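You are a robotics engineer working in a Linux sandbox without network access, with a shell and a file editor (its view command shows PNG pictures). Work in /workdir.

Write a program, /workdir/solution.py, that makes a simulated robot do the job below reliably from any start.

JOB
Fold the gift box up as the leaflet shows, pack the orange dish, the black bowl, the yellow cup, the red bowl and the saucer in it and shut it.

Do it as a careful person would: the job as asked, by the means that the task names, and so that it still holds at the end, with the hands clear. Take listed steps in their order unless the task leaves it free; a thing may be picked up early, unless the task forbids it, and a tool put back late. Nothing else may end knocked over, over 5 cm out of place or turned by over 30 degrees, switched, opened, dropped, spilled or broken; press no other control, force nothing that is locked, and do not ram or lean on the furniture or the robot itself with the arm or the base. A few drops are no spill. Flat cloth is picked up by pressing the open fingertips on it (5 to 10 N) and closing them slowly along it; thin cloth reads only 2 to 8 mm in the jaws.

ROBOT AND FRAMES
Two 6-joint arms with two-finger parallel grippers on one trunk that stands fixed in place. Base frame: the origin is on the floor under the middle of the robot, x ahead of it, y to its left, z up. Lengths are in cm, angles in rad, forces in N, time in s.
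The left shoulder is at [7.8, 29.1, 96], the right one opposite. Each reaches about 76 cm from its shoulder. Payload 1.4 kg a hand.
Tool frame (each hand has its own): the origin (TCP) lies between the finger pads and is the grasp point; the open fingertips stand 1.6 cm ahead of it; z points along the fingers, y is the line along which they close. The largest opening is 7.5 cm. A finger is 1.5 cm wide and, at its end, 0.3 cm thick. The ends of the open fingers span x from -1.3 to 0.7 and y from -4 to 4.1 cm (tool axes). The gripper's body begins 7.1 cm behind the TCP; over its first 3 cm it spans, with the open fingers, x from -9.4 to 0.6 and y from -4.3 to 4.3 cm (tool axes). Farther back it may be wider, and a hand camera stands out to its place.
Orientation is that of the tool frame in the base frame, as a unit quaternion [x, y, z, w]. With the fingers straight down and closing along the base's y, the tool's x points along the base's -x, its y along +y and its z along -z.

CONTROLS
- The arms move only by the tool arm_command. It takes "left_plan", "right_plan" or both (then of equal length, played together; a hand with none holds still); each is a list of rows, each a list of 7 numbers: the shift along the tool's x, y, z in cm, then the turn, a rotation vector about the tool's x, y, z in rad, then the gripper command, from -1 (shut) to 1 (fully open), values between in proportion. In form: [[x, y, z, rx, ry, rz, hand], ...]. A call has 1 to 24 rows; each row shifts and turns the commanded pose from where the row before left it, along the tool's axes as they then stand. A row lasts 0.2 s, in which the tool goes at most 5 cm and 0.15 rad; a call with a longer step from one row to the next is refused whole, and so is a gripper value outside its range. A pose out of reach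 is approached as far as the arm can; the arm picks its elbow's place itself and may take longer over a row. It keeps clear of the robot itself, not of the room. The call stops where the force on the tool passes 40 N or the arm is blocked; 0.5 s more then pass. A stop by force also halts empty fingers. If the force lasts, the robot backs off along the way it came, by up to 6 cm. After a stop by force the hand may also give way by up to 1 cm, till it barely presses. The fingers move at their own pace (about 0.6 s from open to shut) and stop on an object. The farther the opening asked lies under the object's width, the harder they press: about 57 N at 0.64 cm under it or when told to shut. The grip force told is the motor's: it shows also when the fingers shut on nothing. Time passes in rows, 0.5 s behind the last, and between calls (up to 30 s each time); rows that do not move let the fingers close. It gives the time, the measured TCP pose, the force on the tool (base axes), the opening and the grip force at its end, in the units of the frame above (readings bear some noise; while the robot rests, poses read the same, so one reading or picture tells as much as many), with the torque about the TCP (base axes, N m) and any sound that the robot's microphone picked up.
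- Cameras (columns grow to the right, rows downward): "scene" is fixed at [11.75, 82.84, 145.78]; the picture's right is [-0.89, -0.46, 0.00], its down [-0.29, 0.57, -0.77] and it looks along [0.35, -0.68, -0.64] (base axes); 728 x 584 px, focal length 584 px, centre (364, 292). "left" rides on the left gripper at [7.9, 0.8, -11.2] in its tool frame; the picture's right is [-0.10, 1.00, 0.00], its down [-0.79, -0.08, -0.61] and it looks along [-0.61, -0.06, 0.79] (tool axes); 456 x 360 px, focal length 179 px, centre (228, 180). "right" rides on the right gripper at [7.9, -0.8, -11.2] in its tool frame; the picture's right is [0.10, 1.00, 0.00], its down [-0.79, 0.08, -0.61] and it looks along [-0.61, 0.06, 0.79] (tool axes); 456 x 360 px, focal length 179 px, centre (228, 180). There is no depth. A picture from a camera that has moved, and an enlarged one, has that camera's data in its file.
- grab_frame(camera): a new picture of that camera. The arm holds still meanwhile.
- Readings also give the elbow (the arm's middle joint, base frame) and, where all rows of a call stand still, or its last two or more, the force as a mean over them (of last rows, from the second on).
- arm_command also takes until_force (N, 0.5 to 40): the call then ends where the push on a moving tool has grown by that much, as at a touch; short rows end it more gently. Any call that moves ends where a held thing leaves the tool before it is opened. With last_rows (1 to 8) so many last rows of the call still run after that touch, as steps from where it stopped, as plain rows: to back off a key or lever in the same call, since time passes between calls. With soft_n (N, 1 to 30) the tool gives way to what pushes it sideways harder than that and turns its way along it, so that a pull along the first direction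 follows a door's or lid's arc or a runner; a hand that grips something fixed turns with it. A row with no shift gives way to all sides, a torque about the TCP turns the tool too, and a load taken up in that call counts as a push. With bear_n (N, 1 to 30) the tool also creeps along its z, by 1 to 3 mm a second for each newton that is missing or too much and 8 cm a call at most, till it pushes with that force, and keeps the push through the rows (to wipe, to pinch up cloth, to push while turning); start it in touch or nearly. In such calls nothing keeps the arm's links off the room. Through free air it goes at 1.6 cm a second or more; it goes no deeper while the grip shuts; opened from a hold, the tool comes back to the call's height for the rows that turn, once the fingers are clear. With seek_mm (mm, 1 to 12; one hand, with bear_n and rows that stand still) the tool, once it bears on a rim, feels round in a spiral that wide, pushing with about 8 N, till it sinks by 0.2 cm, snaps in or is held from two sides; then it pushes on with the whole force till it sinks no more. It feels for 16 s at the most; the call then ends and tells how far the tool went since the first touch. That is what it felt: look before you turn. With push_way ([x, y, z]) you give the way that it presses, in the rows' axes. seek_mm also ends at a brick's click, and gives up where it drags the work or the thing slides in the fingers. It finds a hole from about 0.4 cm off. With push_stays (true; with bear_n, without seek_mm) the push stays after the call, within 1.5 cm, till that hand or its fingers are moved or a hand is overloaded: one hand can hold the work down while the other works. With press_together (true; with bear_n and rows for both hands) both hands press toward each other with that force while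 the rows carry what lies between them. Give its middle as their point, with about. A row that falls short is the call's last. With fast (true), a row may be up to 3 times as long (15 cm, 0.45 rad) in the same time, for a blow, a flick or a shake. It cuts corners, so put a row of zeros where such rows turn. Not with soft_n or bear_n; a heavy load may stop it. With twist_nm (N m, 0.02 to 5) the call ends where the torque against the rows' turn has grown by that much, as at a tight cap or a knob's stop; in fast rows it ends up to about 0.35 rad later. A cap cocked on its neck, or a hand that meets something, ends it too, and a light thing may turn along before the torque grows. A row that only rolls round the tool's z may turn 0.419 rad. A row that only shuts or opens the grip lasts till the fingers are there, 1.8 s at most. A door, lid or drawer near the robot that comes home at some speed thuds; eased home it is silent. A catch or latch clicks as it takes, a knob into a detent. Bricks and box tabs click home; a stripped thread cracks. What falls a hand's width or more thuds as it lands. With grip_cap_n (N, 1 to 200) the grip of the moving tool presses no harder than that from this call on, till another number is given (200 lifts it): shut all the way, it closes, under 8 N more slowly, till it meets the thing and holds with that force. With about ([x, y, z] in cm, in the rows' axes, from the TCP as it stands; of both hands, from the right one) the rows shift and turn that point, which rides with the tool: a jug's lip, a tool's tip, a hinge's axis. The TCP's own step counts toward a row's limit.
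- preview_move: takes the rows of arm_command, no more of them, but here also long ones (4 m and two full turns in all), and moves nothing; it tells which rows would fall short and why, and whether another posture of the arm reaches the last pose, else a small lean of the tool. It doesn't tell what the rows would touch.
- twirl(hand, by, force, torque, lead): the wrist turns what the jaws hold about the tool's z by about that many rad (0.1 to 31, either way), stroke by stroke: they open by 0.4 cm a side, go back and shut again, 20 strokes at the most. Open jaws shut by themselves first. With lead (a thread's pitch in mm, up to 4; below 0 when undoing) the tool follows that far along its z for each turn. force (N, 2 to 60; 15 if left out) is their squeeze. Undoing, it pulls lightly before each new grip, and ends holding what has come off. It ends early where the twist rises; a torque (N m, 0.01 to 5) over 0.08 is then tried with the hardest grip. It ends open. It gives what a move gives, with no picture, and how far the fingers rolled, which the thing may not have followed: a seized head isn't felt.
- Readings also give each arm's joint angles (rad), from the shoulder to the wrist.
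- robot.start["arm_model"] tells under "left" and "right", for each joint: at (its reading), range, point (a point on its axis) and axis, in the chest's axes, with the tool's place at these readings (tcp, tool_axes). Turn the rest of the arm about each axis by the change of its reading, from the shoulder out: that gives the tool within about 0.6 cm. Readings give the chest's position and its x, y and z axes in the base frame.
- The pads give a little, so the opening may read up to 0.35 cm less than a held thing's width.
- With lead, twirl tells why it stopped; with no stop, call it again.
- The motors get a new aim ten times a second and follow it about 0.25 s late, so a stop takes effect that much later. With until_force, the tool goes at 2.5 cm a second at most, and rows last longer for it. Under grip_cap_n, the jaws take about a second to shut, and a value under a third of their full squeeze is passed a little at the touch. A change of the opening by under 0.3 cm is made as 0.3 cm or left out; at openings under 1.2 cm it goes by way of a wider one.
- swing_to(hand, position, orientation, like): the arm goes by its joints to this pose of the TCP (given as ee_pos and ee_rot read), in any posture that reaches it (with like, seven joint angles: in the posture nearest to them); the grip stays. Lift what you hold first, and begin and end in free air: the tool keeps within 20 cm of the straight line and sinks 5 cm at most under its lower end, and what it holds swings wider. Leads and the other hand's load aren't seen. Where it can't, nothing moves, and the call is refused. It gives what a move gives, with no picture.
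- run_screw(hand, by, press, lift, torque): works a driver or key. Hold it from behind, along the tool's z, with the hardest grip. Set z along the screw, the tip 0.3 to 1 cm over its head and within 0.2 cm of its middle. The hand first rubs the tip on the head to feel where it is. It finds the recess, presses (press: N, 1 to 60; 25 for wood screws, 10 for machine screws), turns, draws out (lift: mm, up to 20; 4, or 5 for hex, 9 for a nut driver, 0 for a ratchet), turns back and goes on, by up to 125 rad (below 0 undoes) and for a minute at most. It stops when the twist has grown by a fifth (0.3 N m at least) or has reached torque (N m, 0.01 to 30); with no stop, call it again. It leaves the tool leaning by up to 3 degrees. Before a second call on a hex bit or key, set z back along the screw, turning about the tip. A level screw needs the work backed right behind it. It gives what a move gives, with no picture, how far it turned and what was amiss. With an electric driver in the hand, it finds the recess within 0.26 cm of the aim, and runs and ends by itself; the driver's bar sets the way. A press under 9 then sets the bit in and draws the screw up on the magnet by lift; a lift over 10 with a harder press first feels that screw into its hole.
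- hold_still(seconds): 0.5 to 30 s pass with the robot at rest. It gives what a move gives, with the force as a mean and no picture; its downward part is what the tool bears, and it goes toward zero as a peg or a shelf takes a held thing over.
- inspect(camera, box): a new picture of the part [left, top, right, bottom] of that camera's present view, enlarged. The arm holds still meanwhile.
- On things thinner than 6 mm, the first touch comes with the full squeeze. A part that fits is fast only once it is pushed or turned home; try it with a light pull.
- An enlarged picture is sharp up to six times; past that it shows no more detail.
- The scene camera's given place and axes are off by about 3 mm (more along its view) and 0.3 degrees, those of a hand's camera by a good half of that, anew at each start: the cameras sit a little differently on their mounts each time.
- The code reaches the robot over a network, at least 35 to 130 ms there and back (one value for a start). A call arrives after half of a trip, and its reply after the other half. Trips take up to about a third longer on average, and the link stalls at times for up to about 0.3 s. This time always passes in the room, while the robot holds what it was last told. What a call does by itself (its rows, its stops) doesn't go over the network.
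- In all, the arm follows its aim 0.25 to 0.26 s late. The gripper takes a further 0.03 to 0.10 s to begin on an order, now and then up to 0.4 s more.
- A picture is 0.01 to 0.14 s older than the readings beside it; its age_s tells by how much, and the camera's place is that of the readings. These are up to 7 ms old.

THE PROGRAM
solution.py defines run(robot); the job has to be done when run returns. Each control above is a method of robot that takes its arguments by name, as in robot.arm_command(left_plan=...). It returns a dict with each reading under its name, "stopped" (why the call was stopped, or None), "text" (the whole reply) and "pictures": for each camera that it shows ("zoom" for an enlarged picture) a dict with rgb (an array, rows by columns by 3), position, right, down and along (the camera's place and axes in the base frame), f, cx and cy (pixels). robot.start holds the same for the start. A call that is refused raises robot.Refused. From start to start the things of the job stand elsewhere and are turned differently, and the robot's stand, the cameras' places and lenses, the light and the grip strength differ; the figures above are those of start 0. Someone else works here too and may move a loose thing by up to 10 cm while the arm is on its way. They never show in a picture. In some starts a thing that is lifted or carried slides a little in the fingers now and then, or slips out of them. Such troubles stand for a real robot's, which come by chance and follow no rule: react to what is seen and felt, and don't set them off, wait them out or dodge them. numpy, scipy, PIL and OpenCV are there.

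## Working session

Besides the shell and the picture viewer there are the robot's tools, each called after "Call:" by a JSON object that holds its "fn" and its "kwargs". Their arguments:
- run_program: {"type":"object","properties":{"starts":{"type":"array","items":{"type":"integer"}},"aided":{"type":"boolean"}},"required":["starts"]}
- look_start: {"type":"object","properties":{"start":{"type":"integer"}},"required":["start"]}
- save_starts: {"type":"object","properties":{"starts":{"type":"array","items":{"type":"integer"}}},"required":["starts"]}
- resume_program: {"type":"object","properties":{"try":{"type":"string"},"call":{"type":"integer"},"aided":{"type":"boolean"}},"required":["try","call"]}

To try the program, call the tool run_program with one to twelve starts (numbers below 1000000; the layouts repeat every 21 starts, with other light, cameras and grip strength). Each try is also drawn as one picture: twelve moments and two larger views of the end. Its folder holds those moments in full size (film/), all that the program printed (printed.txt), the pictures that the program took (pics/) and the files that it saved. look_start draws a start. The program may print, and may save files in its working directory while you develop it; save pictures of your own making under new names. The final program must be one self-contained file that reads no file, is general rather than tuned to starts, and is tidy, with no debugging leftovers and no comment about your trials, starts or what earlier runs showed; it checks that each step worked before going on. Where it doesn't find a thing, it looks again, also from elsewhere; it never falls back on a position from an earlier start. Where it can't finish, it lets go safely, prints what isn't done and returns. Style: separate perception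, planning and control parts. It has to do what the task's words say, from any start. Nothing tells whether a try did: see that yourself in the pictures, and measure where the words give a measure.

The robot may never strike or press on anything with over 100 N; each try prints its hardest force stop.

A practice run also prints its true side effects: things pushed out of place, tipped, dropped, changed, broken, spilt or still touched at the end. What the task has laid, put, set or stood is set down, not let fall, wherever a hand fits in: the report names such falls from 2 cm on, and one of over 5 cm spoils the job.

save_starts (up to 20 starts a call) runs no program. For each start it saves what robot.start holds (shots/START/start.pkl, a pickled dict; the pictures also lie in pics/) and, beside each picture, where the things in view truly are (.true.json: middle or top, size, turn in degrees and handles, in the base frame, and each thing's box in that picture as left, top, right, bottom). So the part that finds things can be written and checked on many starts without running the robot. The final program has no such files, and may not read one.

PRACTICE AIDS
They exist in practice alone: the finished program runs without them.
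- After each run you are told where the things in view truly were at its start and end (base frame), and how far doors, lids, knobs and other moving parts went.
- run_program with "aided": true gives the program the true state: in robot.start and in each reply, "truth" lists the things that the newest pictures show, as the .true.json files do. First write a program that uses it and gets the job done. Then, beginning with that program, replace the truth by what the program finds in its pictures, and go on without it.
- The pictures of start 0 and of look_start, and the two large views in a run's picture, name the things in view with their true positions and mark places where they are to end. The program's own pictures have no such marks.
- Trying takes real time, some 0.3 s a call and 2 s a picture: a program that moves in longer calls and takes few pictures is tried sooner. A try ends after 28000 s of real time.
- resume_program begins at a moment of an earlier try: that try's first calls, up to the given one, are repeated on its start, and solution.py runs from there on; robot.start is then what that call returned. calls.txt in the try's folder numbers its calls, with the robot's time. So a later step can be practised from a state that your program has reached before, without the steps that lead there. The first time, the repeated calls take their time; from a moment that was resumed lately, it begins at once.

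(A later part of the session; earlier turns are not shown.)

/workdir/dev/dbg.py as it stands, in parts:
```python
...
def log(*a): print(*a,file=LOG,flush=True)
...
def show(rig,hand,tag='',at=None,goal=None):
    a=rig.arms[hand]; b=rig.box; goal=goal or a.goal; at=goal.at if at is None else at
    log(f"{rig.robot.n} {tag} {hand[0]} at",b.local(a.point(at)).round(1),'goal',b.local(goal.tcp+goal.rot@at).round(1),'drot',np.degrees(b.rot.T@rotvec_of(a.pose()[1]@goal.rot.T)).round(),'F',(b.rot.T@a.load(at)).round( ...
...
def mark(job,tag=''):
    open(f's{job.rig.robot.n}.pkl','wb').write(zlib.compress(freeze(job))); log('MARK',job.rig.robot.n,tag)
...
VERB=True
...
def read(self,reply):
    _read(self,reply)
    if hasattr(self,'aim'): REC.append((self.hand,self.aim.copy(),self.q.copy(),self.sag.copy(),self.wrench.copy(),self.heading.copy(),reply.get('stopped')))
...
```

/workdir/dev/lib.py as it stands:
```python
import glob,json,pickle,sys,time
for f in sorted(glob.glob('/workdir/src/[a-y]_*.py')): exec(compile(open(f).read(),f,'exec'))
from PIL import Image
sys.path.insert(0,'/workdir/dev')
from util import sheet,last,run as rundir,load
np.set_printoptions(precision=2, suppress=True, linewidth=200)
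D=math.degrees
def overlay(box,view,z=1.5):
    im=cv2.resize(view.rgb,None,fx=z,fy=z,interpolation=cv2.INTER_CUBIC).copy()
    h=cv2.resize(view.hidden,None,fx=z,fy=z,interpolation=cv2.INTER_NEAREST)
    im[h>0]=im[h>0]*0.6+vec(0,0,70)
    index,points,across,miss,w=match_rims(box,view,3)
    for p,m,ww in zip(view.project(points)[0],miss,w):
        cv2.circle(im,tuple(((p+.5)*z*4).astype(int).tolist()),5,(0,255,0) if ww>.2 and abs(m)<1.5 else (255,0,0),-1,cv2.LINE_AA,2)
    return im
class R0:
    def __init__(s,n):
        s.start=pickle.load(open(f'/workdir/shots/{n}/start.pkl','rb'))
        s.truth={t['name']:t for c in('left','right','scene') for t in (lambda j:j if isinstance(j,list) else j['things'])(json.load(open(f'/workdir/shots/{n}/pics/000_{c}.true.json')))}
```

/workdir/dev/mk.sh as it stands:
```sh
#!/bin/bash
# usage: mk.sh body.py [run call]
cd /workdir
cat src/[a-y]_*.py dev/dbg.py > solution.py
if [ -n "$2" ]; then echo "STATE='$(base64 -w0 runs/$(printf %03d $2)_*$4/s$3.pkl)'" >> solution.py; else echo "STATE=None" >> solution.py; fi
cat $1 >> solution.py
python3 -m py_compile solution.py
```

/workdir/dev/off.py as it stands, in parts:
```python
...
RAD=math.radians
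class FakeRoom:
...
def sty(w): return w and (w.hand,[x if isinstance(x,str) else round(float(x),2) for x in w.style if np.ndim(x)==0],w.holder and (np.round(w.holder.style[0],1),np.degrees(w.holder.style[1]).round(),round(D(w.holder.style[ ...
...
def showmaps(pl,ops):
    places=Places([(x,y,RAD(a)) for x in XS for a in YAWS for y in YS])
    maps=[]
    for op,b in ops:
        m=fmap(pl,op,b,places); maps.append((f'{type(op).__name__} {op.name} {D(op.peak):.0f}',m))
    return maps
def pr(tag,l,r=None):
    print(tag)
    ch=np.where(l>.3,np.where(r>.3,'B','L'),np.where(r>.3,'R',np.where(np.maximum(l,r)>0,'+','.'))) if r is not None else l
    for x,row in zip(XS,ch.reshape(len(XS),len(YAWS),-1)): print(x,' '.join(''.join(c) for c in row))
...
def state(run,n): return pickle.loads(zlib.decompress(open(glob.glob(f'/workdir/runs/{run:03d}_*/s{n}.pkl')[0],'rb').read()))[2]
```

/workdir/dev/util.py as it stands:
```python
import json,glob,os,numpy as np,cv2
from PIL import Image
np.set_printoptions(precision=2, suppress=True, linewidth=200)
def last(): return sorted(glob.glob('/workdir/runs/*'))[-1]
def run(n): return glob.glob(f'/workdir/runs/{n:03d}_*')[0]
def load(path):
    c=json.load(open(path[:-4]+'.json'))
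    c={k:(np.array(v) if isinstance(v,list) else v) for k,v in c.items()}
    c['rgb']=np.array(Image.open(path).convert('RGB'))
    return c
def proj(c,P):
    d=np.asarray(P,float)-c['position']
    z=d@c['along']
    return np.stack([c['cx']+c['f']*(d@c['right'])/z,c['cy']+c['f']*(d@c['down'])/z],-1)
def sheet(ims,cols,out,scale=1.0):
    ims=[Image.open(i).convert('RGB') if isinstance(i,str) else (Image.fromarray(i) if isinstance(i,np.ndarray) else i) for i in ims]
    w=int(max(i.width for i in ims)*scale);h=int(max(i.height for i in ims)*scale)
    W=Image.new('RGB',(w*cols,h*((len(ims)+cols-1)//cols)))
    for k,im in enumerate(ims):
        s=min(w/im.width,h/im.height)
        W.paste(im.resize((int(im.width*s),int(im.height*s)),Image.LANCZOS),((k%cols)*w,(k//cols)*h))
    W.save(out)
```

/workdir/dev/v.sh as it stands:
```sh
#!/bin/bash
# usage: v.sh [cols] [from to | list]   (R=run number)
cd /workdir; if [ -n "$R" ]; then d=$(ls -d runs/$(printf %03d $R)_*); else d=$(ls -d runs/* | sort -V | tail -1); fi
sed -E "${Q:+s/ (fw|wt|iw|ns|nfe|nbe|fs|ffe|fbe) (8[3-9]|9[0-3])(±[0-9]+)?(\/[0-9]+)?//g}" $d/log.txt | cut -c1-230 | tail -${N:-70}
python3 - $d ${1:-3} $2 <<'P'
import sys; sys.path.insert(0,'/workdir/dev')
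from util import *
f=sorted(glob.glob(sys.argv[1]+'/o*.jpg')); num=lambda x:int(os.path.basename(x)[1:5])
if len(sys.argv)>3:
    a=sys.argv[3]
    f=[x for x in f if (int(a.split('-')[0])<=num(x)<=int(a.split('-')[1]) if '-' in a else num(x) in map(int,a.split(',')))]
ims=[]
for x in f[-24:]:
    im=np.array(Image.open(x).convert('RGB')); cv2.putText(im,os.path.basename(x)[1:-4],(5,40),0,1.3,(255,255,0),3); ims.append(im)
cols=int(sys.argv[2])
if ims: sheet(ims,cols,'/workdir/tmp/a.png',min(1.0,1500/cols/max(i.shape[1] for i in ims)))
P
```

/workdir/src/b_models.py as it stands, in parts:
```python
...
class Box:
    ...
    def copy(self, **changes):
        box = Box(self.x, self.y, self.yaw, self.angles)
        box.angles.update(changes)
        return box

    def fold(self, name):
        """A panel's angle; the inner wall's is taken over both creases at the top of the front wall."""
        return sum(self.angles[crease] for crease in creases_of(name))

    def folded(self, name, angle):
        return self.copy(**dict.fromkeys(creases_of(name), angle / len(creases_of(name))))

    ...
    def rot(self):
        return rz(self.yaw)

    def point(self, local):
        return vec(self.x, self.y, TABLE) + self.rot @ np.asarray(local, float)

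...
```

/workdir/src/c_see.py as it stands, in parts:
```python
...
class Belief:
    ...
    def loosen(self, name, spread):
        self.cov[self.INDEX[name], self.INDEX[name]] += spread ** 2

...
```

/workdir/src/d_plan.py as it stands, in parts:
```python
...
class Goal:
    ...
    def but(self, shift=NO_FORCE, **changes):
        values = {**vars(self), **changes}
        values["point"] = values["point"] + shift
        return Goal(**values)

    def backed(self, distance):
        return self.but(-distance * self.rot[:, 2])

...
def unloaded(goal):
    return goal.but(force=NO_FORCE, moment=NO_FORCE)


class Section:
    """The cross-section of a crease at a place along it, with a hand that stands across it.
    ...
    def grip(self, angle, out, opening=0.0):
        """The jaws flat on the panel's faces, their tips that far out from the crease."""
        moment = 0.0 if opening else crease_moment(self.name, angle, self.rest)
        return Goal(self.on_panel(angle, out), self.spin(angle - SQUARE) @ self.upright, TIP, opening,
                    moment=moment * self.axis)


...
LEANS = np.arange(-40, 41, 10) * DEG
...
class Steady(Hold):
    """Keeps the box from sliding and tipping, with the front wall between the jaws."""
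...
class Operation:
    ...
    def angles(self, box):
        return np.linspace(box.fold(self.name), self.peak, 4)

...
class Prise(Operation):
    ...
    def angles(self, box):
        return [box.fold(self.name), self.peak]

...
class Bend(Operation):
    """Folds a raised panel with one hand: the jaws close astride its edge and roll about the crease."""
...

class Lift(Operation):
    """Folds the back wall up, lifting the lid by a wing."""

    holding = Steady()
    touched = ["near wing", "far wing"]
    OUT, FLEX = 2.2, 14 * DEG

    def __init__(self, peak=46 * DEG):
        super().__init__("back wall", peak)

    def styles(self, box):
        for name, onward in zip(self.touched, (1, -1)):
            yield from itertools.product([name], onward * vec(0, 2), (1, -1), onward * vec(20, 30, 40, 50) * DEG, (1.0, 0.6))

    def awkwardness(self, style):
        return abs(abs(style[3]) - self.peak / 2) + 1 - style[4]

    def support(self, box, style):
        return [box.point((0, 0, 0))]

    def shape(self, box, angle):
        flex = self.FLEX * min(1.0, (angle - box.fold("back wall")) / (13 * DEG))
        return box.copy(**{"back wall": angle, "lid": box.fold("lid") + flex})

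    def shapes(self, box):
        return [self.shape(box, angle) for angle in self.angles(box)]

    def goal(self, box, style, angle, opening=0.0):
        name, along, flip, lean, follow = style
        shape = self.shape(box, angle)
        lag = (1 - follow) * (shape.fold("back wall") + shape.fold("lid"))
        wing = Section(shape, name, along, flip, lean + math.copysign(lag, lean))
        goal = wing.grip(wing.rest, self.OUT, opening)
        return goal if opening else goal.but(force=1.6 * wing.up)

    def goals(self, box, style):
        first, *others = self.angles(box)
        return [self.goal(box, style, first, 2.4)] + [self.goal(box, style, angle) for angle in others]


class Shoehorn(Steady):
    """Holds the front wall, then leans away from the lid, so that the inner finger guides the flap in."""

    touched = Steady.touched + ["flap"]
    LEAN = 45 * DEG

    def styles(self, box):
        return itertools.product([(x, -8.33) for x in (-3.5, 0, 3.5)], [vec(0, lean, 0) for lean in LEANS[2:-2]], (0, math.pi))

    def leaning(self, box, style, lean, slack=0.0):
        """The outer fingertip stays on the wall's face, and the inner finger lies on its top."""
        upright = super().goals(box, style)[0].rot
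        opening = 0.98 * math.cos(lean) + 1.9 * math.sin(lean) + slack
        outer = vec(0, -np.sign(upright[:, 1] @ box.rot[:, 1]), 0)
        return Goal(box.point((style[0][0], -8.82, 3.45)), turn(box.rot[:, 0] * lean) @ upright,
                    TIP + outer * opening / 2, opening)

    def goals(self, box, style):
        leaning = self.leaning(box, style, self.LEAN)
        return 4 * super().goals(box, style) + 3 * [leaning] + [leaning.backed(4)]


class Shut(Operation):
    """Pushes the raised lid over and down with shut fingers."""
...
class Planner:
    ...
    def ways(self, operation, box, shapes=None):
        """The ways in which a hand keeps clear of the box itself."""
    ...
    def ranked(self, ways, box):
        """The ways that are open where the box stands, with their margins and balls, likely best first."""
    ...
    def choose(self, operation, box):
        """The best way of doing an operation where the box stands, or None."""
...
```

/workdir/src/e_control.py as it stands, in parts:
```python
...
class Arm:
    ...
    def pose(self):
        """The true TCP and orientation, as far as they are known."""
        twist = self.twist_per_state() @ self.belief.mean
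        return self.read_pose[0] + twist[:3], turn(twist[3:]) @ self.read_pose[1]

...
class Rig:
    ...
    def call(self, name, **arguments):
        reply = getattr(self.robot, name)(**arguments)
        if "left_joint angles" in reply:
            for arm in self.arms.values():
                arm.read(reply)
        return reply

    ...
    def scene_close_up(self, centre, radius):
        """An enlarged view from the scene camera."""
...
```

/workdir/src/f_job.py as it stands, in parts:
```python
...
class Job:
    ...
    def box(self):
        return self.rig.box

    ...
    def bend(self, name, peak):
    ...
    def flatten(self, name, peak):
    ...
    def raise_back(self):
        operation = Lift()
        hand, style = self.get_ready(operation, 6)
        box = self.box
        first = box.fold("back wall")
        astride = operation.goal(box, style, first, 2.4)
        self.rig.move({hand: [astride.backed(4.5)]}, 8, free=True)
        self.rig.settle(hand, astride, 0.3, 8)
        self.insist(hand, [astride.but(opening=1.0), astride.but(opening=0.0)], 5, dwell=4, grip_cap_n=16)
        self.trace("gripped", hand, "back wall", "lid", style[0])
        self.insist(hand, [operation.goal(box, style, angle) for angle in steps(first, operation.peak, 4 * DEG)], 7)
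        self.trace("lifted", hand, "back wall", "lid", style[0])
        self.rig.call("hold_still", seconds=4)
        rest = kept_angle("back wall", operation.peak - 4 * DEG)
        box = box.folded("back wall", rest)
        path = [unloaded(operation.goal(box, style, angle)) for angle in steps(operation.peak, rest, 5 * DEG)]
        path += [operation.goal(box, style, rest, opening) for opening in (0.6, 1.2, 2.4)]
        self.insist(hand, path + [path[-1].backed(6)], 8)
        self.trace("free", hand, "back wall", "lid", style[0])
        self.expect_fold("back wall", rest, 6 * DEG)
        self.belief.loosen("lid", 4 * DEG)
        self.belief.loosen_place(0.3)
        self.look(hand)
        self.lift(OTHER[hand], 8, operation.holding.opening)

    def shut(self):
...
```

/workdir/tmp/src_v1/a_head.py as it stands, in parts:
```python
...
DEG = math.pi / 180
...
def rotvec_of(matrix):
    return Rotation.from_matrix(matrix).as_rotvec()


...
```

```bash
cd /workdir && python3 - <<'P'
s=open('src/d_plan.py').read()
a=s.index('class Lift(Operation):'); b=s.index('class Shoehorn(Steady):')
s=s[:a]+'''class Lift(Operation):
    """Begins to fold the back wall up, lifting the lid by its flap."""

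    holding = Steady()
    touched = ["flap"]
    OUT, FLEX = 2.0, 6 * DEG

    def __init__(self, peak=46 * DEG):
        super().__init__("back wall", peak)

    def styles(self, box):
        return itertools.product((-3, 0, 3), (1, -1), LEANS)

    def support(self, box, style):
        return [box.point((0, 0, 0))]

    def shape(self, box, angle):
        flex = self.FLEX * min(1.0, (angle - box.fold("back wall")) / (13 * DEG))
        return box.copy(**{"back wall": angle, "lid": box.fold("lid") + flex})

    def shapes(self, box):
        return [self.shape(box, angle) for angle in self.angles(box)]

    def goal(self, box, style, angle, opening=0.0):
        flap = Section(self.shape(box, angle), "flap", *style)
        goal = flap.grip(flap.rest, self.OUT, opening)
        return goal if opening else goal.but(force=1.2 * flap.up)

    def goals(self, box, style):
        first, *others = self.angles(box)
        return [self.goal(box, style, first, 2.4)] + [self.goal(box, style, angle) for angle in others]

    def ready(self, goal, distance):
        return unloaded(goal).backed(distance)


'''+s[b:]
open('src/d_plan.py','w').write(s)
s=open('src/f_job.py').read()
s=s.replace('"back wall", "lid", style[0])','"back wall", "lid", "flap")')
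s=s.replace('''        self.belief.loosen("lid", 4 * DEG)
''','''        self.belief.loosen("lid", 4 * DEG)
        self.belief.loosen("flap", 6 * DEG)
''')
open('src/f_job.py','w').write(s)
P
python3 - <<'P'
exec(open('/workdir/dev/off.py').read())
j=state(56,443); b=j.box
pl=Planner(FakeRoom(23)); op=Lift()
w=pl.ranked(pl.ways(op,b),b); print(len(w),[(round(m,1),sty(x)) for m,x,_ in w[:6]]); print(sty(pl.choose(op,b)))
for (t,m) in showmaps(pl,[(op,b),(Shut(),b.copy(**{'back wall':.3}))]): pr(t,m['left'],m['right'])
P
```

```text
10 [(np.float64(1.4), ('left', [0.0, -1.0, -0.35], None)), (np.float64(1.3), ('left', [3.0, -1.0, -0.35], None)), (np.float64(1.3), ('left', [-3.0, -1.0, -0.35], None)), (np.float64(1.3), ('left', [3.0, -1.0, -0.52], None)), (np.float64(1.2), ('left', [-3.0, -1.0, -0.52], None)), (np.float64(1.2), ('left', [0.0, -1.0, -0.52], None))]
('left', [0.0, -1.0, -0.35], (array([-4. , -8.3]), array([0., 0., 0.]), 180))
Lift back wall 46
32 LLLLLLLLLL LLLLLLLLLL LLLLLLLLLL .......... ..........
35 LLLLLLLLLL LLLLLLLLLL LLLLLLLLLL LL+....... ..........
38 LLLLLLLLLL LLLLLLLLLL LLLLLLLLLL LLLLL++... ..........
41 .LLLLLLLLL LLLLLLLLLL LLLLLLLLLL LLLLLLLLL. ..........
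44 ..LLLLLLLL LLLLLLLLLL LLLLLLLLLL LLLLLLLLLB ..........
47 ...LLLLLLL LLLLLLLLLL LLLLLLLLLL LLLLLLLLLB LLLLL.....
50 ......LLL. LLLLLLLLLL LLLLLLLLLL LLLLLLLLLB LLLLLLLRRR
53 .......... LLLLLLLLL. LLLLLLLLLL LLLLLLLLLR LLLLLLBRRR
Shut lid 180
32 ++LLLLLLLL LLLLLLLLLL LLLLLLLLLL .......... ..........
35 ++++LLLLLL LLLLLLLLLL LLLLLLLLLL ++LLLLLLL+ ..........
38 ++++++++++ +LLLLLLLLL LLLLLLLLLL LLLLLLLLLL ..........
41 ..++++++++ +LLLLLLLLL LLLLLLLLLL LLLLLLLLLL ........++
44 ...+++++++ ++LLLLLLL+ LLLLLLLLLL LLLLLLLLLL LLLLLLLLLL
47 ......+++. ++++LLLL++ LLLLLLLLL+ LLLLLLLLLL LLLLLLLLLB
50 .......... ++++++++++ LLLLLLLL++ LLLLLLLLL+ LLLLLLLLLR
53 .......... ..+++++++. +LLLLLL+++ LLLLLLLL++ LLLLLLLLLR
```

```bash
cd /workdir && cat > tmp/e27.py <<'P'
CHEAT=True; VERB=False
def main(job):
    job.flatten('near wing',RAD(168)); job.flatten('far wing',RAD(168)); mark(job,'wings')
    job.raise_back(); mark(job,'back')
    job.shut()
P
dev/mk.sh tmp/e27.py 56 443
```

```text
(no output)
```

Call:
{"fn": "resume_program", "kwargs": {"try": "056_start10", "call": 443, "aided": true}}

```text
start 10: the program ran to its end; ended at 966 s after 128 calls; force stops 0; side effects: market lid is still touched; picture: runs/057_start10/film.png
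truly, at the start (base frame, cm): gift box middle [40.1, -16.2, 74.1], turned 5.0 degrees; orange dish middle [41.8, -42.2, 74.9], turned -41.0 degrees; gift box inside top [40.1, -16.0, 74.3], turned 5.0 degrees; black bowl middle [30.1, -39.9, 75.0], turned -173.0 degrees; yellow cup middle [54.6, -53.0, 75.1], turned 9.0 degrees; red bowl middle [59.4, 13.5, 75.0], turned -95.0 degrees; saucer middle [48.7, 35.3, 74.8], turned -85.0 degrees; gift box lid flap middle [37.4, 15.9, 74.1], turned to 0.0 degrees (shut 90.0, open 0.0); gift box left front ear middle [30.4, -28.3, 74.1], turned to -0.0 degrees (shut 90.0, open 0.0); gift box left lid wing middle [28.6, 5.2, 74.1], turned to 0.0 degrees (shut 90.0, open 0.0); gift box lid middle [38.3, 5.7, 74.1], turned to 0.0 degrees (shut 90.0, open 0.0); gift box inner wall middle [41.5, -33.1, 74.1], turned to -0.0 degrees (shut 90.0, open 0.0); gift box right lid wing middle [47.9, 6.8, 74.1], turned to 0.0 degrees (shut 90.0, open 0.0); gift box wall top middle [41.3, -30.3, 74.1], turned to -0.0 degrees (shut 90.0, open 0.0); gift box front wall middle [41.0, -27.4, 74.1], turned to -0.0 degrees (shut 90.0, open 0.0)
truly, at the end (base frame, cm): gift box middle [38.7, -17.8, 74.1], turned -2.0 degrees; orange dish middle [41.8, -42.2, 74.9], turned -41.0 degrees; gift box inside top [38.7, -17.6, 74.3], turned -2.0 degrees; black bowl middle [30.1, -39.9, 75.0], turned -173.0 degrees; yellow cup middle [54.6, -53.0, 75.1], turned 9.0 degrees; red bowl middle [59.4, 13.5, 75.0], turned -95.0 degrees; saucer middle [48.7, 35.3, 74.8], turned -85.0 degrees; gift box lid middle [38.8, -15.7, 83.3], turned to 66.3 degrees (shut 90.0, open 0.0); gift box lid flap middle [38.4, -24.5, 88.4], turned to -0.7 degrees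 (shut 90.0, open 0.0); gift box wall top middle [38.4, -26.1, 79.3], turned to 87.2 degrees (shut 90.0, open 0.0); gift box left lid wing middle [31.4, -16.6, 81.7], turned to 98.4 degrees (shut 90.0, open 0.0); gift box front wall middle [38.4, -26.5, 76.7], turned to 89.4 degrees (shut 90.0, open 0.0); gift box left front ear middle [33.2, -25.9, 76.7], turned to 89.6 degrees (shut 90.0, open 0.0); gift box inner wall middle [38.4, -25.8, 76.8], turned to 92.0 degrees (shut 90.0, open 0.0); gift box right lid wing middle [46.2, -17.3, 81.7], turned to 98.0 degrees (shut 90.0, open 0.0); gift box left side middle [30.6, -17.4, 76.7], turned to 90.4 degrees (shut 90.0, open 0.0)
truly, parts that move: gift box lid flap turns from 90 (shut) to 0 (open) degrees: 0 at the start, -26 to 96.7 on the way, -0.7 at the end; gift box left front ear turns from 90 (shut) to 0 (open) degrees: -0 at the start, -0 to 89.6 on the way, 89.6 at the end; gift box left lid wing turns from 90 (shut) to 0 (open) degrees: 0 at the start, 0 to 166.4 on the way, 98.4 at the end; gift box lid turns from 90 (shut) to 0 (open) degrees: 0 at the start, -0.1 to 91 on the way, 66.3 at the end; gift box inner wall turns from 90 (shut) to 0 (open) degrees: -0 at the start, -0 to 92.2 on the way, 92 at the end; gift box right lid wing turns from 90 (shut) to 0 (open) degrees: 0 at the start, 0 to 166.2 on the way, 98 at the end; gift box wall top turns from 90 (shut) to 0 (open) degrees: -0 at the start, -0 to 90.2 on the way, 87.2 at the end; gift box front wall turns from 90 (shut) to 0 (open) degrees: -0 at the start, -0 to 90 on the way, 89.4 at the end
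```

```bash
cd /workdir && Q=1 dev/v.sh 4 | tail -60
```

```text
 choose Flatten near wing ('right', [-0.4, -1.0, -0.52, 0.49], None) 0.7s
446 t774 look sh0.95/78/1 box 39.4,-16.9,-2/39.4,-17.3,-2 flap 50/49 nw 85/88 Fw 83/87
  452 t779 landed nw 88 [39.4, -17.4, 74.2] -2.0 0 S0 o6.58 [-3.6 21.8  0.6] [-3.1 21.6  0.6] [  0.  -1. -17.]
  455 t783 closed nw 129 [39.3, -17.4, 74.2] -2.0 0 S0 o3.32 [-3.7 21.5  0.6] [-3.1 21.6  0.7] [  3.  -0. -17.]
  458 t785 closed nw 150 [39.3, -17.4, 74.2] -2.0 0 S0 o2.35 [-3.8 21.5  0.7] [-3.1 21.6  0.7] [  4.  -0. -17.]
  461 t786 closed nw 166 [39.3, -17.4, 74.2] -2.0 0 S0 o1.24 [-3.9 21.5  0.6] [-3.1 21.6  0.7] [  4.  -0. -17.]
  465 t796 free nw 99 [39.3, -17.4, 74.2] -2.0 0 S0 o6.15 [-2.3 19.1  5.5] [-1.5 19.1  5.7] [ 1. -0.  1.]
466 t796 look sh0.93/80/1 box 39.4,-17.2,-2/39.3,-17.4,-2 flap 50/49 nw 95/99 Fw 83/87
 choose Flatten far wing ('left', [-3.25, -1.0, 0.0, 0.49], None) 0.7s
469 t806 look sh0.97/112/2 box 39.3,-17.2,-2/39.3,-17.4,-2 flap 50/49 nw 95/99 Fw 83/87
  475 t811 landed Fw 87 [39.3, -17.4, 74.2] -2.0 0 S0 o6.63 [ 3.3 24.7  0.2] [ 3.1 25.2  0.4] [  0.   1. -20.]
  478 t814 closed Fw 132 [39.4, -17.3, 74.2] -2.0 0 S0 o3.38 [ 3.1 24.6  0.1] [ 3.1 25.2  0.5] [ -4.   1. -15.]
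  481 t817 closed Fw 151 [39.4, -17.3, 74.2] -2.0 0 S0 o2.31 [ 3.2 24.6  0.1] [ 3.1 25.2  0.5] [ -4.   1. -15.]
  484 t819 closed Fw 166 [39.3, -17.3, 74.2] -2.0 0 S0 o1.31 [ 3.2 24.7  0.1] [ 3.1 25.2  0.5] [ -4.   1. -16.]
  488 t829 free Fw 99 [39.0, -17.2, 74.2] -2.0 0 S0 o6.09 [ 1.6 24.9  6.4] [ 1.2 25.2  6.1] [ 0.  0. -2.]
489 t829 look sh0.94/125/2 box 38.9,-17.1,-2/39.0,-17.2,-2 flap 50/49 nw 95/99 Fw 95/99
MARK 489 wings
 choose Lift back wall ('left', [0.0, -1.0, -0.35], (array([-4. , -8.3]), array([0., 0., 0.]), 180)) 0.6s
492 t837 look sh0.87/117/2 box 38.9,-17.2,-2/39.0,-17.2,-2 flap 50 nw 95/99 Fw 95
496 t844 look sh0.89/180/7 box 38.9,-17.2,-2/38.7,-17.2,-2 flap 50/49 nw 95/99 Fw 95
  501 t849 gripped lid 0 flap 50 [38.7, -17.2, 74.1] -2.0 0 S16 o0.26 [ 0.1 31.4  1.8] [ 0.  31.3  1.7] [-0. -0. -0.]
  504 t854 lifted lid 28 flap 47 [38.7, -17.2, 74.2] -2.0 0 S16 o0.26 [ 0.3 21.9 18.3] [-0.  21.7 18.7] [-1. -1.  3.]
  508 t864 free lid 11 flap 51 [38.7, -17.2, 74.1] -2.0 0 S0 o2.40 [-2.  31.2 14.2] [-2.1 31.6 14.3] [-2.  3.  5.]
509 t864 look sh0.90/208/12 box 39.0,-17.0,-2/38.7,-17.2,-2 bw 10 lid 9/11 flap 57/51 nw 96/99 Fw 95
   CHEAT ['flap'] True
MARK 510 back
 choose Shut lid ('left', [0.0, -1.0, 0.0, -0.79], (array([-3.5, -8.3]), array([0., 0., 0.]), 180)) 1.5s
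513 t874 look sh0.88/123/4 box 38.8,-17.1,-1/38.7,-17.2,-2 bw 9/9 lid 11 flap 51 nw 99/99 Fw 95
518 t881 look sh0.88/157/6 box 38.8,-17.2,-1/38.8,-17.4,-1 bw 9 lid 11/10 flap 51/51 nw 99/99 Fw 95/99
  523 t892 upright lid 28 nw 99 Fw 99 flap 51 [38.8, -17.4, 74.1] -1.0 0 S0 o0.00 [-0.6  2.7 16.2] [ 0.   2.8 16.9] [ 1. -0.  1.]
MARK 523 upright
  526 t894 leaning lid 27 nw 99 Fw 99 flap 51 [38.8, -17.6, 74.2] -2.0 0 S1 o2.02 [-3.6 -9.2  3.1] [-3.5 -8.8  3.5] [ 0.  1. -2.]
  529 t896 135 lid 44 nw 99 Fw 99 flap 51 [38.8, -17.6, 74.1] -2.0 0 S0 o0.00 [-0.6  0.2 13.7] [ 0.   0.4 13.9] [ 1. -0. -1.]
  532 t898 150 lid 59 nw 99 Fw 98 flap 51 [38.8, -17.6, 74.1] -2.0 0 S0 o0.00 [-0.4 -0.6 10.6] [-0.  -0.6 10.9] [ 1. -1. -1.]
  535 t899 158 lid 64 nw 99 Fw 98 flap 48 [38.8, -17.7, 74.1] -2.0 0 S0 o0.00 [-0.5 -0.9  9.7] [ 0.  -1.3  9.6] [ 1. -2. -2.]
  538 t901 165 lid 64 nw 99 Fw 98 flap 46 [38.9, -17.9, 74.1] -2.0 0 S0 o0.00 [-0.4 -1.1  9.7] [ 0.  -1.7  8.3] [ 1. -5. -3.]
  541 t902 172 lid 65 nw 99 Fw 98 flap 45 [39.0, -18.0, 74.1] -2.0 0 S0 o0.00 [-0.2 -1.3  9.6] [ 0. -2.  7.] [ 2. -7. -6.]
  544 t904 press 4 bw 85 lid 73 nw 99 Fw 98 flap 33 [39.0, -18.1, 74.1] -2.0 0 S0 o0.00 [-0.2 -1.1  9.3] [ 0. -2.  7.] [ 2. -8. -9.]
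  547 t905 press 7 bw 85 lid 73 nw 98 Fw 98 flap 32 [39.0, -18.1, 74.1] -2.0 0 S0 o0.00 [-0.2 -1.2  9.3] [ 0. -2.  7.] [  2.  -8. -12.]
  550 t907 press 10 bw 85 lid 73 nw 98 Fw 98 flap 32 [39.0, -18.1, 74.1] -2.0 0 S0 o0.00 [-0.2 -1.3  9.4] [ 0. -2.  7.] [  1.  -8. -16.]
MARK 550 guided
  554 t910 alone lid 86 nw 98 Fw 98 flap -26 [38.9, -17.9, 74.1] -2.0 0 S0 o2.01 [ -3.4 -13.2   7.5] [ -3.5 -13.1   7.7] [0. 0. 1.]
  557 t912 press 4 lid 91 nw 98 Fw 98 flap -13 [38.8, -17.7, 74.1] -2.0 0 S0 o0.00 [-0.3 -1.5  5.7] [ 0.  -2.1  5.5] [ 1. -3. -5.]
  560 t913 press 8 lid 91 nw 98 Fw 98 flap -14 [38.9, -17.8, 74.1] -2.0 0 S0 o0.00 [-0.3 -1.7  5.8] [ 0.  -2.1  5.5] [ 1. -2. -9.]
  564 t919 free bw 87 lid 83 nw 98 Fw 98 flap -1 [38.7, -17.8, 74.1] -2.0 0 S0 o0.00 [-0.8 -1.6 10.9] [-0.3 -1.7 11.8] [ 0. -0.  0.]
  567 t935 free lid 82 nw 98 Fw 98 flap -1 [38.7, -17.8, 74.1] -2.0 0 S0 o0.00 [-0.8 -1.7 11.1] [-0.3 -1.7 11.8] [0. 0. 0.]
  570 t951 free lid 82 nw 98 Fw 98 flap -1 [38.7, -17.8, 74.1] -2.0 0 S0 o0.00 [-0.8 -1.8 11.3] [-0.3 -1.7 11.8] [0. 0. 0.]
```

```bash
cd /workdir && ls runs/057_start10/pics | tail -60 | tr '\n' ' '; sed -n '525,545p' runs/057_start10/calls.txt | cut -c1-150
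```

```text
589_scene.json 589_scene.png 590_right.json 590_right.png 592_scene.json 592_scene.png 593_left.json 593_left.png 595_scene.json 595_scene.png 596_left.json 596_left.png 598_scene.json 598_scene.png 599_left.json 599_left.png 601_scene.json 601_scene.png 602_left.json 602_left.png 604_scene.json 604_scene.png 605_left.json 605_left.png 607_scene.json 607_scene.png 608_left.json 608_left.png 610_scene.json 610_scene.png 611_left.json 611_left.png 613_scene.json 613_scene.png 614_left.json 614_left.png 617_scene.json 617_scene.png 618_right.json 618_right.png 620_scene.json 620_scene.png 621_left.json 621_left.png 623_scene.json 623_scene.png 624_left.json 624_left.png 627_scene.json 627_scene.png 628_left.json 628_left.png 630_scene.json 630_scene.png 631_left.json 631_left.png 633_scene.json 633_scene.png 634_left.json 634_left.png 525 894.4 s grab_frame
526 894.5 s grab_frame
527 896.3 s arm_command
528 896.3 s grab_frame
529 896.4 s grab_frame
530 898.2 s arm_command
531 898.2 s grab_frame
532 898.3 s grab_frame
533 899.4 s arm_command
534 899.5 s grab_frame
535 899.5 s grab_frame
536 900.7 s arm_command
537 900.7 s grab_frame
538 900.8 s grab_frame
539 902.2 s arm_command
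540 902.2 s grab_frame
541 902.3 s grab_frame
542 903.7 s arm_command
543 903.7 s grab_frame
544 903.8 s grab_frame
545 905.1 s arm_command
```

```bash
cd /workdir && python3 - <<'P'
import sys; sys.path.insert(0,'dev')
from util import *
d='runs/057_start10/pics/'
ims=[np.array(Image.open(d+f).convert('RGB')) for f in ('590_right.png','598_scene.png','599_left.png','607_scene.png')]
ims=[cv2.resize(ims[0],(684,540)),cv2.resize(ims[1][200:440,330:634],(684,540),interpolation=cv2.INTER_CUBIC),cv2.resize(ims[2],(684,540)),cv2.resize(ims[3][200:440,330:634],(684,540),interpolation=cv2.INTER_CUBIC)]
sheet(ims,2,'tmp/a.png',1.0)
P
```

```text
(no output)
```

View /workdir/tmp/a.png

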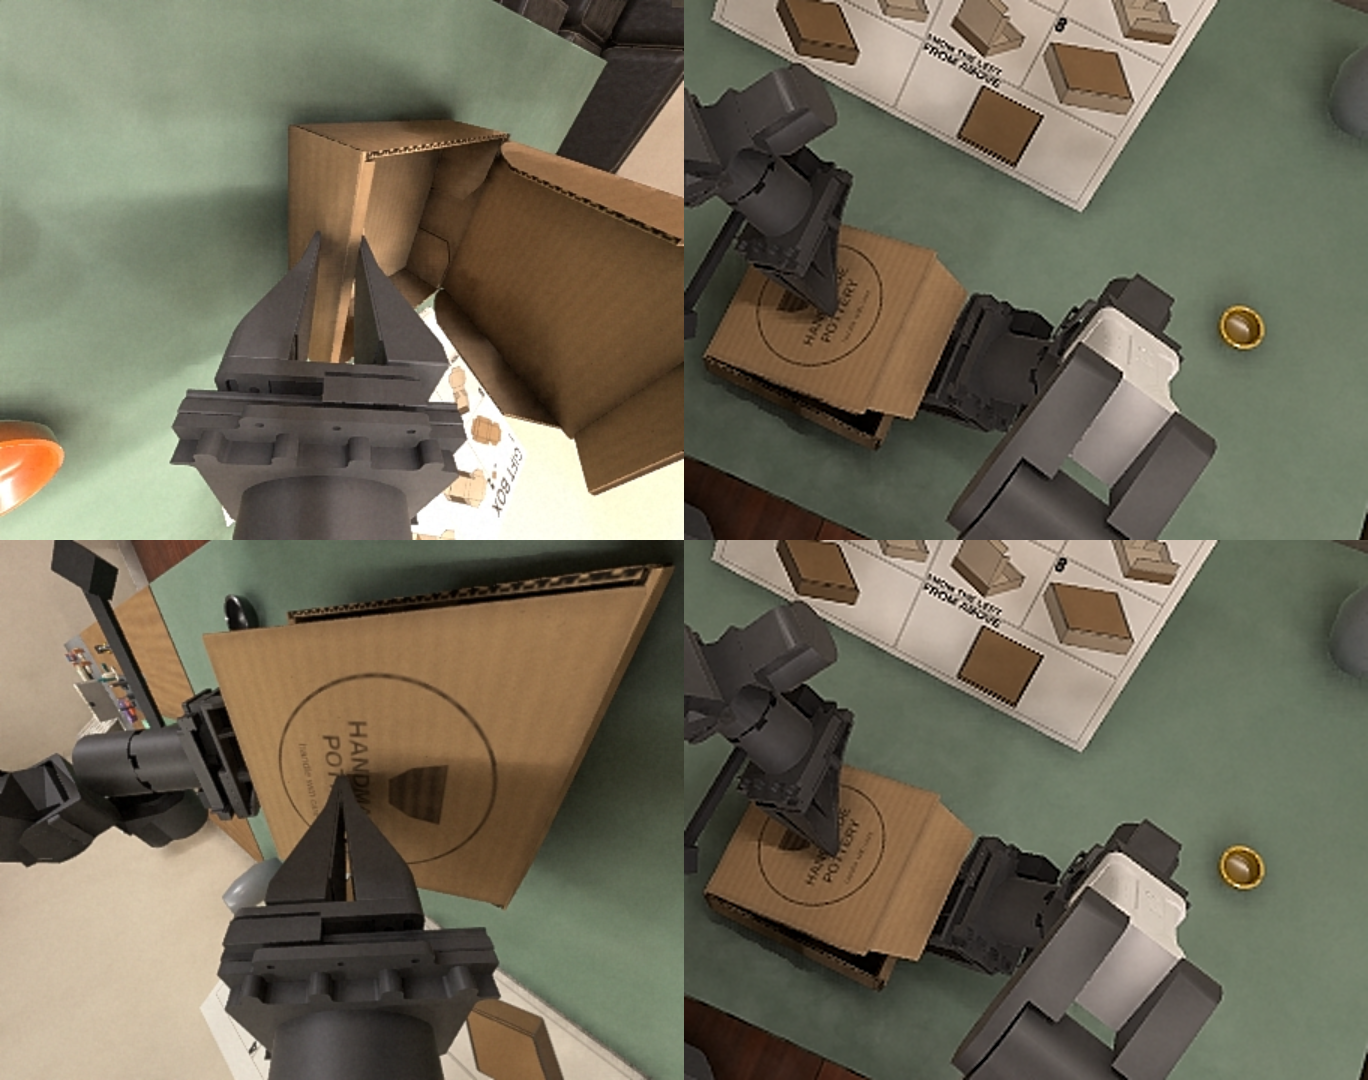

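```bash
cd /workdir && sed -i 's/    LEAN = 45 \* DEG/    LEAN = 48 * DEG/' src/d_plan.py && python3 - <<'P'
exec(open('/workdir/dev/off.py').read())
j=state(57,489); b=j.box
pl=Planner(FakeRoom(23))
print(sty(pl.choose(Bend('flap',RAD(126)),b))); b=b.folded('flap',RAD(72)); print(sty(pl.choose(Lift(),b))); print(sty(pl.choose(Shut(),b.copy(**{'back wall':.17,'lid':.17}))))
for (t,m) in showmaps(pl,[(Lift(),b)]): pr(t,m['left'],m['right'])
P
cat > tmp/e27.py <<'P'
CHEAT=True; VERB=False
def main(job):
    job.bend('flap',RAD(126)); mark(job,'flap')
    job.raise_back(); mark(job,'back')
    job.shut()
P
dev/mk.sh tmp/e27.py 57 489
```

```text
('left', [0.0, -1.0, -0.35], None)
('left', [0.0, -1.0, -0.7], (array([-4. , -8.3]), array([0., 0., 0.]), 180))
('left', [0.0, -1.0, 0.0, -0.79], (array([-3.5, -8.3]), array([0., 0., 0.]), 180))
Lift back wall 46
32 LLLLLLLLLL LLLLLLLLLB LLLLLLL++R .......... ..........
35 LLLLLLLLLL LLLLLLLLLB LLLLLLLLBR L......... ..........
38 LLLLLLLLLL LLLLLLLLLL LLLLLLLLBR LLL......R ..........
41 LLLLLLLLLL LLLLLLLLLL LLLLLLLLBR LLLLLLLRRR ..........
44 LLLLLLLLLL LLLLLLLLLL LLLLLLLLBR LLLLLLLRRR .........R
47 LLLLLLLLLL LLLLLLLLLL LLLLLLLLLR LLLLLLBRRR LLL...RRRR
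50 .LLLLLLLL. LLLLLLLLL. LLLLLLLL.R LLLLLL+RRR LLLL.RRRRR
53 ...+LLLL.. LLLLLLLL+. LLLLLLLL.. LLLLLL.RRR LLLLRRRRRR
```

Call:
{"fn": "resume_program", "kwargs": {"try": "057_start10", "call": 489, "aided": true}}

```text
start 10: the program ran to its end; ended at 992 s after 91 calls; force stops 0; side effects: market front is still touched; picture: runs/058_start10/film.png
truly, at the start (base frame, cm): gift box middle [40.1, -16.2, 74.1], turned 5.0 degrees; orange dish middle [41.8, -42.2, 74.9], turned -41.0 degrees; gift box inside top [40.1, -16.0, 74.3], turned 5.0 degrees; black bowl middle [30.1, -39.9, 75.0], turned -173.0 degrees; yellow cup middle [54.6, -53.0, 75.1], turned 9.0 degrees; red bowl middle [59.4, 13.5, 75.0], turned -95.0 degrees; saucer middle [48.7, 35.3, 74.8], turned -85.0 degrees; gift box lid flap middle [37.4, 15.9, 74.1], turned to 0.0 degrees (shut 90.0, open 0.0); gift box left front ear middle [30.4, -28.3, 74.1], turned to -0.0 degrees (shut 90.0, open 0.0); gift box left lid wing middle [28.6, 5.2, 74.1], turned to 0.0 degrees (shut 90.0, open 0.0); gift box lid middle [38.3, 5.7, 74.1], turned to 0.0 degrees (shut 90.0, open 0.0); gift box inner wall middle [41.5, -33.1, 74.1], turned to -0.0 degrees (shut 90.0, open 0.0); gift box right lid wing middle [47.9, 6.8, 74.1], turned to 0.0 degrees (shut 90.0, open 0.0); gift box wall top middle [41.3, -30.3, 74.1], turned to -0.0 degrees (shut 90.0, open 0.0); gift box front wall middle [41.0, -27.4, 74.1], turned to -0.0 degrees (shut 90.0, open 0.0)
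truly, at the end (base frame, cm): gift box middle [35.9, -19.0, 74.1], turned -6.0 degrees; orange dish middle [41.8, -42.2, 74.9], turned -41.0 degrees; gift box inside top [35.9, -18.8, 74.3], turned -6.0 degrees; black bowl middle [30.1, -39.9, 75.0], turned -173.0 degrees; yellow cup middle [54.6, -53.0, 75.1], turned 9.0 degrees; red bowl middle [59.4, 13.5, 75.0], turned -95.0 degrees; saucer middle [48.7, 35.3, 74.8], turned -85.0 degrees; gift box wall top middle [35.0, -27.3, 79.3], turned to 86.8 degrees (shut 90.0, open 0.0); gift box front wall middle [35.0, -27.7, 76.7], turned to 89.4 degrees (shut 90.0, open 0.0); gift box inner wall middle [35.1, -26.9, 76.8], turned to 92.4 degrees (shut 90.0, open 0.0); gift box left front ear middle [29.9, -26.8, 76.7], turned to 89.6 degrees (shut 90.0, open 0.0); gift box lid flap middle [36.9, -8.6, 95.1], turned to 67.8 degrees (shut 90.0, open 0.0); gift box left side middle [27.8, -18.2, 76.7], turned to 90.3 degrees (shut 90.0, open 0.0); gift box lid middle [37.1, -6.8, 86.1], turned to 40.6 degrees (shut 90.0, open 0.0); gift box right side middle [44.0, -19.8, 76.7], turned to 89.2 degrees (shut 90.0, open 0.0); gift box right lid wing middle [44.2, -9.5, 86.5], turned to 98.4 degrees (shut 90.0, open 0.0)
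truly, parts that move: gift box lid flap turns from 90 (shut) to 0 (open) degrees: 0 at the start, 0 to 128.3 on the way, 67.8 at the end; gift box left front ear turns from 90 (shut) to 0 (open) degrees: -0 at the start, -0 to 89.8 on the way, 89.6 at the end; gift box left lid wing turns from 90 (shut) to 0 (open) degrees: 0 at the start, 0 to 166.4 on the way, 98.5 at the end; gift box lid turns from 90 (shut) to 0 (open) degrees: 0 at the start, -0.9 to 73.2 on the way, 40.6 at the end; gift box inner wall turns from 90 (shut) to 0 (open) degrees: -0 at the start, -0 to 92.4 on the way, 92.4 at the end; gift box right lid wing turns from 90 (shut) to 0 (open) degrees: 0 at the start, 0 to 166.2 on the way, 98.4 at the end; gift box wall top turns from 90 (shut) to 0 (open) degrees: -0 at the start, -0 to 90.2 on the way, 86.8 at the end; gift box front wall turns from 90 (shut) to 0 (open) degrees: -0 at the start, -0 to 90.3 on the way, 89.4 at the end
```

```bash
cd /workdir && Q=1 dev/v.sh 4 | tail -60
```

```text
 choose Bend flap ('left', [0.0, -1.0, -0.35], None) 0.3s
492 t835 look sh0.90/121/8 box 38.9,-16.9,-2/39.0,-17.2,-2 flap 50/49 nw 95/99 Fw 95/99
498 t852 look sh0.79/105/9 box 37.0,-15.9,-4/36.8,-16.3,-4 flap 72/75 nw 95/99 Fw 95/99
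MARK 498 flap
 choose Lift back wall ('left', [0.0, -1.0, -0.52], (array([-4. , -8.3]), array([0., 0., 0.]), 180)) 0.6s
501 t861 look sh0.89/118/5 box 37.0,-16.1,-4/36.8,-16.3,-4 flap 71 nw 96/99 Fw 95
505 t868 look sh0.88/145/6 box 37.0,-16.1,-4/36.8,-16.3,-4 flap 71/74 nw 96/99 Fw 95/99
  510 t873 gripped lid 0 flap 72 [36.8, -16.3, 74.1] -4.0 0 S19 o0.26 [ 0.1 30.7  2.1] [-0.  30.7  2.1] [ 1. -0. -1.]
  513 t879 lifted lid 15 flap 72 [36.7, -16.2, 74.2] -3.0 1 S19 o0.26 [ 0.2 21.3 18.4] [ 0.  21.1 18.4] [-1. -1.  0.]
  517 t888 free lid -1 flap 75 [36.7, -16.3, 74.1] -3.0 0 S0 o2.41 [-3.2 28.6 14.3] [-3.  28.8 14.4] [-0.  1.  1.]
518 t888 look sh0.90/169/5 box 36.9,-16.0,-3/36.7,-16.3,-3 bw 13 flap 71/75 nw 96/99 Fw 95/99
   CHEAT ['flap'] True
MARK 519 back
 choose Shut lid ('left', [0.0, -1.0, 0.0, -0.79], (array([-3.5, -8.3]), array([0., 0., 0.]), 180)) 1.7s
522 t899 look sh0.88/123/3 box 36.8,-16.1,-3/36.7,-16.2,-3 bw 14/13 flap 75 nw 98/99 Fw 98
526 t905 look sh0.92/172/9 box 36.7,-16.1,-3/36.6,-16.2,-3 bw 14 flap 74/75 nw 99 Fw 98/99
  531 t915 upright lid 28 nw 99 Fw 99 flap 74 [36.5, -16.3, 74.2] -3.0 1 S0 o0.03 [-0.5  3.  15.7] [ 0.   2.8 16.9] [0. 0. 2.]
MARK 531 upright
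  534 t919 leaning bw 90 lid 26 nw 99 Fw 98 flap 74 [36.7, -16.7, 74.4] -4.0 2 S5 o2.11 [-3.4 -9.4  2.9] [-3.5 -8.8  3.5] [ 0.  0. -1.]
535 STOP stopped in row 4 (right hand): the held thing left the tool; the commanded 
  538 t921 135 bw 90 lid 43 nw 99 Fw 98 flap 74 [36.6, -16.6, 74.4] -3.0 2 S0 o0.03 [-0.4  0.2 13.6] [ 0.   0.4 13.9] [ 0. -0. -1.]
  541 t923 150 bw 90 lid 59 nw 99 Fw 98 flap 74 [36.5, -16.7, 74.1] -3.0 0 S0 o0.03 [-0.4 -0.7 10.7] [-0.  -0.6 10.9] [ 1. -1. -2.]
  544 t924 158 bw 90 lid 67 nw 99 Fw 98 flap 74 [36.5, -16.7, 74.1] -3.0 0 S0 o0.03 [-0.5 -1.1  9.3] [ 0.  -1.3  9.6] [ 1. -1. -2.]
  547 t926 165 bw 90 lid 67 nw 99 Fw 98 flap 75 [36.6, -16.8, 74.1] -3.0 0 S0 o0.03 [-0.4 -1.3  9.3] [ 0.  -1.7  8.3] [ 1. -3. -3.]
  550 t927 172 bw 90 lid 67 nw 99 Fw 98 flap 75 [36.6, -17.1, 74.1] -4.0 0 S0 o0.03 [-0.3 -1.5  9.3] [ 0. -2.  7.] [ 2. -6. -6.]
  553 t929 press 4 bw 90 lid 67 nw 99 Fw 98 flap 75 [36.7, -17.1, 74.1] -4.0 0 S0 o0.00 [-0.3 -1.6  9.3] [ 0. -2.  7.] [ 2. -6. -9.]
  556 t930 press 7 bw 90 lid 67 nw 99 Fw 98 flap 74 [36.7, -17.1, 74.1] -4.0 0 S0 o0.00 [-0.3 -1.7  9.4] [ 0. -2.  7.] [  1.  -6. -12.]
  559 t932 press 10 bw 90 lid 67 nw 99 Fw 98 flap 74 [36.6, -17.1, 74.1] -4.0 0 S0 o0.00 [-0.3 -1.7  9.4] [ 0. -2.  7.] [  1.  -6. -15.]
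MARK 559 guided
561 STOP stopped in row 4 (right hand): the held thing left the tool; the commanded 
  563 t935 alone bw 87 lid 72 nw 99 Fw 98 flap 60 [36.3, -17.9, 74.1] -4.0 0 S0 o2.02 [ -3.6 -11.    4.5] [ -3.6 -11.    4.5] [ 1. -2.  1.]
  566 t937 press 4 bw 88 lid 70 nw 98 flap 61 [36.0, -18.1, 74.1] -4.0 0 S0 o0.03 [-0.6 -2.3  9.4] [ 0.  -2.1  5.5] [  2.  -7. -11.]
  569 t939 press 8 bw 87 lid 73 nw 98 flap 59 [35.9, -18.0, 74.1] -4.0 0 S0 o0.02 [-0.9 -2.1  9.3] [ 0.  -2.1  5.5] [  3.  -7. -15.]
  573 t945 free lid 51 nw 98 flap 62 [35.8, -19.1, 74.1] -6.0 0 S0 o0.03 [-0.8 -2.  20.1] [-0.9 -2.1 15.3] [ 1. -1. -2.]
  576 t961 free lid 50 nw 98 flap 66 [35.8, -19.1, 74.1] -6.0 0 S0 o0.03 [-0.7 -2.  20.3] [-0.9 -2.1 15.3] [ 1. -1. -2.]
  579 t977 free lid 50 nw 98 flap 68 [35.9, -19.0, 74.1] -6.0 0 S0 o0.03 [-0.7 -2.1 20.5] [-0.9 -2.1 15.3] [ 1. -1. -2.]
```

```bash
cd /workdir && cat > tmp/e28.py <<'P'
CHEAT=True; VERB=False
def main(job):
    rig=job.rig
    p=rig.call('inspect',camera='right',box=[170,110,322,230])['pictures']['zoom']; cv2.imwrite('z1.png',p['rgb'][...,::-1])
    v=rig.scene_close_up(job.box.point((-3,-9,7)),8); cv2.imwrite('z2.png',v.rgb[...,::-1])
    show(rig,'right'); log(np.degrees(rotvec_of(job.box.rot.T@job.arms['right'].pose()[1])), job.box.rot.T@job.arms['right'].pose()[1])
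P
dev/mk.sh tmp/e28.py 58 559
```

```text
(no output)
```

Call:
{"fn": "resume_program", "kwargs": {"try": "058_start10", "call": 559, "aided": false}}

```text
start 10: the program ran to its end; ended at 932 s after 2 calls; force stops 0; side effects: market front is still touched; market roll is still touched; market inner is still touched; market lid is still touched; market flap is still touched; picture: runs/059_start10/film.png
truly, at the start (base frame, cm): gift box middle [40.1, -16.2, 74.1], turned 5.0 degrees; orange dish middle [41.8, -42.2, 74.9], turned -41.0 degrees; gift box inside top [40.1, -16.0, 74.3], turned 5.0 degrees; black bowl middle [30.1, -39.9, 75.0], turned -173.0 degrees; yellow cup middle [54.6, -53.0, 75.1], turned 9.0 degrees; red bowl middle [59.4, 13.5, 75.0], turned -95.0 degrees; saucer middle [48.7, 35.3, 74.8], turned -85.0 degrees; gift box lid flap middle [37.4, 15.9, 74.1], turned to 0.0 degrees (shut 90.0, open 0.0); gift box left front ear middle [30.4, -28.3, 74.1], turned to -0.0 degrees (shut 90.0, open 0.0); gift box left lid wing middle [28.6, 5.2, 74.1], turned to 0.0 degrees (shut 90.0, open 0.0); gift box lid middle [38.3, 5.7, 74.1], turned to 0.0 degrees (shut 90.0, open 0.0); gift box inner wall middle [41.5, -33.1, 74.1], turned to -0.0 degrees (shut 90.0, open 0.0); gift box right lid wing middle [47.9, 6.8, 74.1], turned to 0.0 degrees (shut 90.0, open 0.0); gift box wall top middle [41.3, -30.3, 74.1], turned to -0.0 degrees (shut 90.0, open 0.0); gift box front wall middle [41.0, -27.4, 74.1], turned to -0.0 degrees (shut 90.0, open 0.0)
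truly, at the end (base frame, cm): gift box middle [36.6, -17.1, 74.1], turned -4.0 degrees; orange dish middle [41.8, -42.2, 74.9], turned -41.0 degrees; gift box inside top [36.7, -16.9, 74.3], turned -4.0 degrees; yellow cup middle [54.6, -53.0, 75.1], turned 9.0 degrees; red bowl middle [59.4, 13.5, 75.0], turned -95.0 degrees; saucer middle [48.7, 35.3, 74.8], turned -85.0 degrees; gift box lid middle [36.7, -16.0, 82.4], turned to 67.2 degrees (shut 90.0, open 0.0); gift box wall top middle [36.1, -25.4, 79.3], turned to 86.8 degrees (shut 90.0, open 0.0); gift box left front ear middle [30.9, -25.1, 76.7], turned to 89.6 degrees (shut 90.0, open 0.0); gift box front wall middle [36.1, -25.8, 76.7], turned to 89.4 degrees (shut 90.0, open 0.0); gift box inner wall middle [36.1, -25.0, 76.8], turned to 92.3 degrees (shut 90.0, open 0.0); gift box lid flap middle [36.2, -24.8, 83.8], turned to 74.2 degrees (shut 90.0, open 0.0); gift box left lid wing middle [29.3, -16.6, 80.7], turned to 98.6 degrees (shut 90.0, open 0.0); gift box left side middle [28.5, -16.6, 76.7], turned to 90.5 degrees (shut 90.0, open 0.0); gift box back wall middle [37.2, -8.5, 76.7], turned to 90.3 degrees (shut 90.0, open 0.0); gift box right side middle [44.8, -17.6, 76.7], turned to 89.2 degrees (shut 90.0, open 0.0)
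truly, parts that move: gift box lid flap turns from 90 (shut) to 0 (open) degrees: 0 at the start, 0 to 128.3 on the way, 74.2 at the end; gift box left front ear turns from 90 (shut) to 0 (open) degrees: -0 at the start, -0 to 89.6 on the way, 89.6 at the end; gift box left lid wing turns from 90 (shut) to 0 (open) degrees: 0 at the start, 0 to 98.7 on the way, 98.6 at the end; gift box lid turns from 90 (shut) to 0 (open) degrees: 0 at the start, -0.9 to 67.2 on the way, 67.2 at the end; gift box inner wall turns from 90 (shut) to 0 (open) degrees: -0 at the start, -0 to 92.4 on the way, 92.3 at the end; gift box right lid wing turns from 90 (shut) to 0 (open) degrees: 0 at the start, 0 to 98.7 on the way, 98.5 at the end; gift box wall top turns from 90 (shut) to 0 (open) degrees: -0 at the start, -0 to 90.1 on the way, 86.8 at the end; gift box front wall turns from 90 (shut) to 0 (open) degrees: -0 at the start, -0 to 90.3 on the way, 89.4 at the end
```

```bash
cd /workdir && cat runs/059*/log.txt; python3 - <<'P'
import sys; sys.path.insert(0,'dev')
from util import *
d=glob.glob('runs/059*')[0]
ims=[cv2.resize(np.array(Image.open(d+'/'+f).convert('RGB')),(760,600),interpolation=cv2.INTER_CUBIC) for f in ('z1.png','z2.png')]
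sheet(ims,2,'tmp/a.png',1.0)
P
```

```text
561  r at [-3.5 -9.6  3. ] goal [-3.5 -8.8  3.5] drot [-2.  1.  0.] F [ 0.  2. -3.] o 2.09 4.3
[  -0.29 -165.31  -69.69] [[-1.    0.01 -0.01]
 [-0.    0.7   0.72]
 [ 0.01  0.72 -0.7 ]]
```

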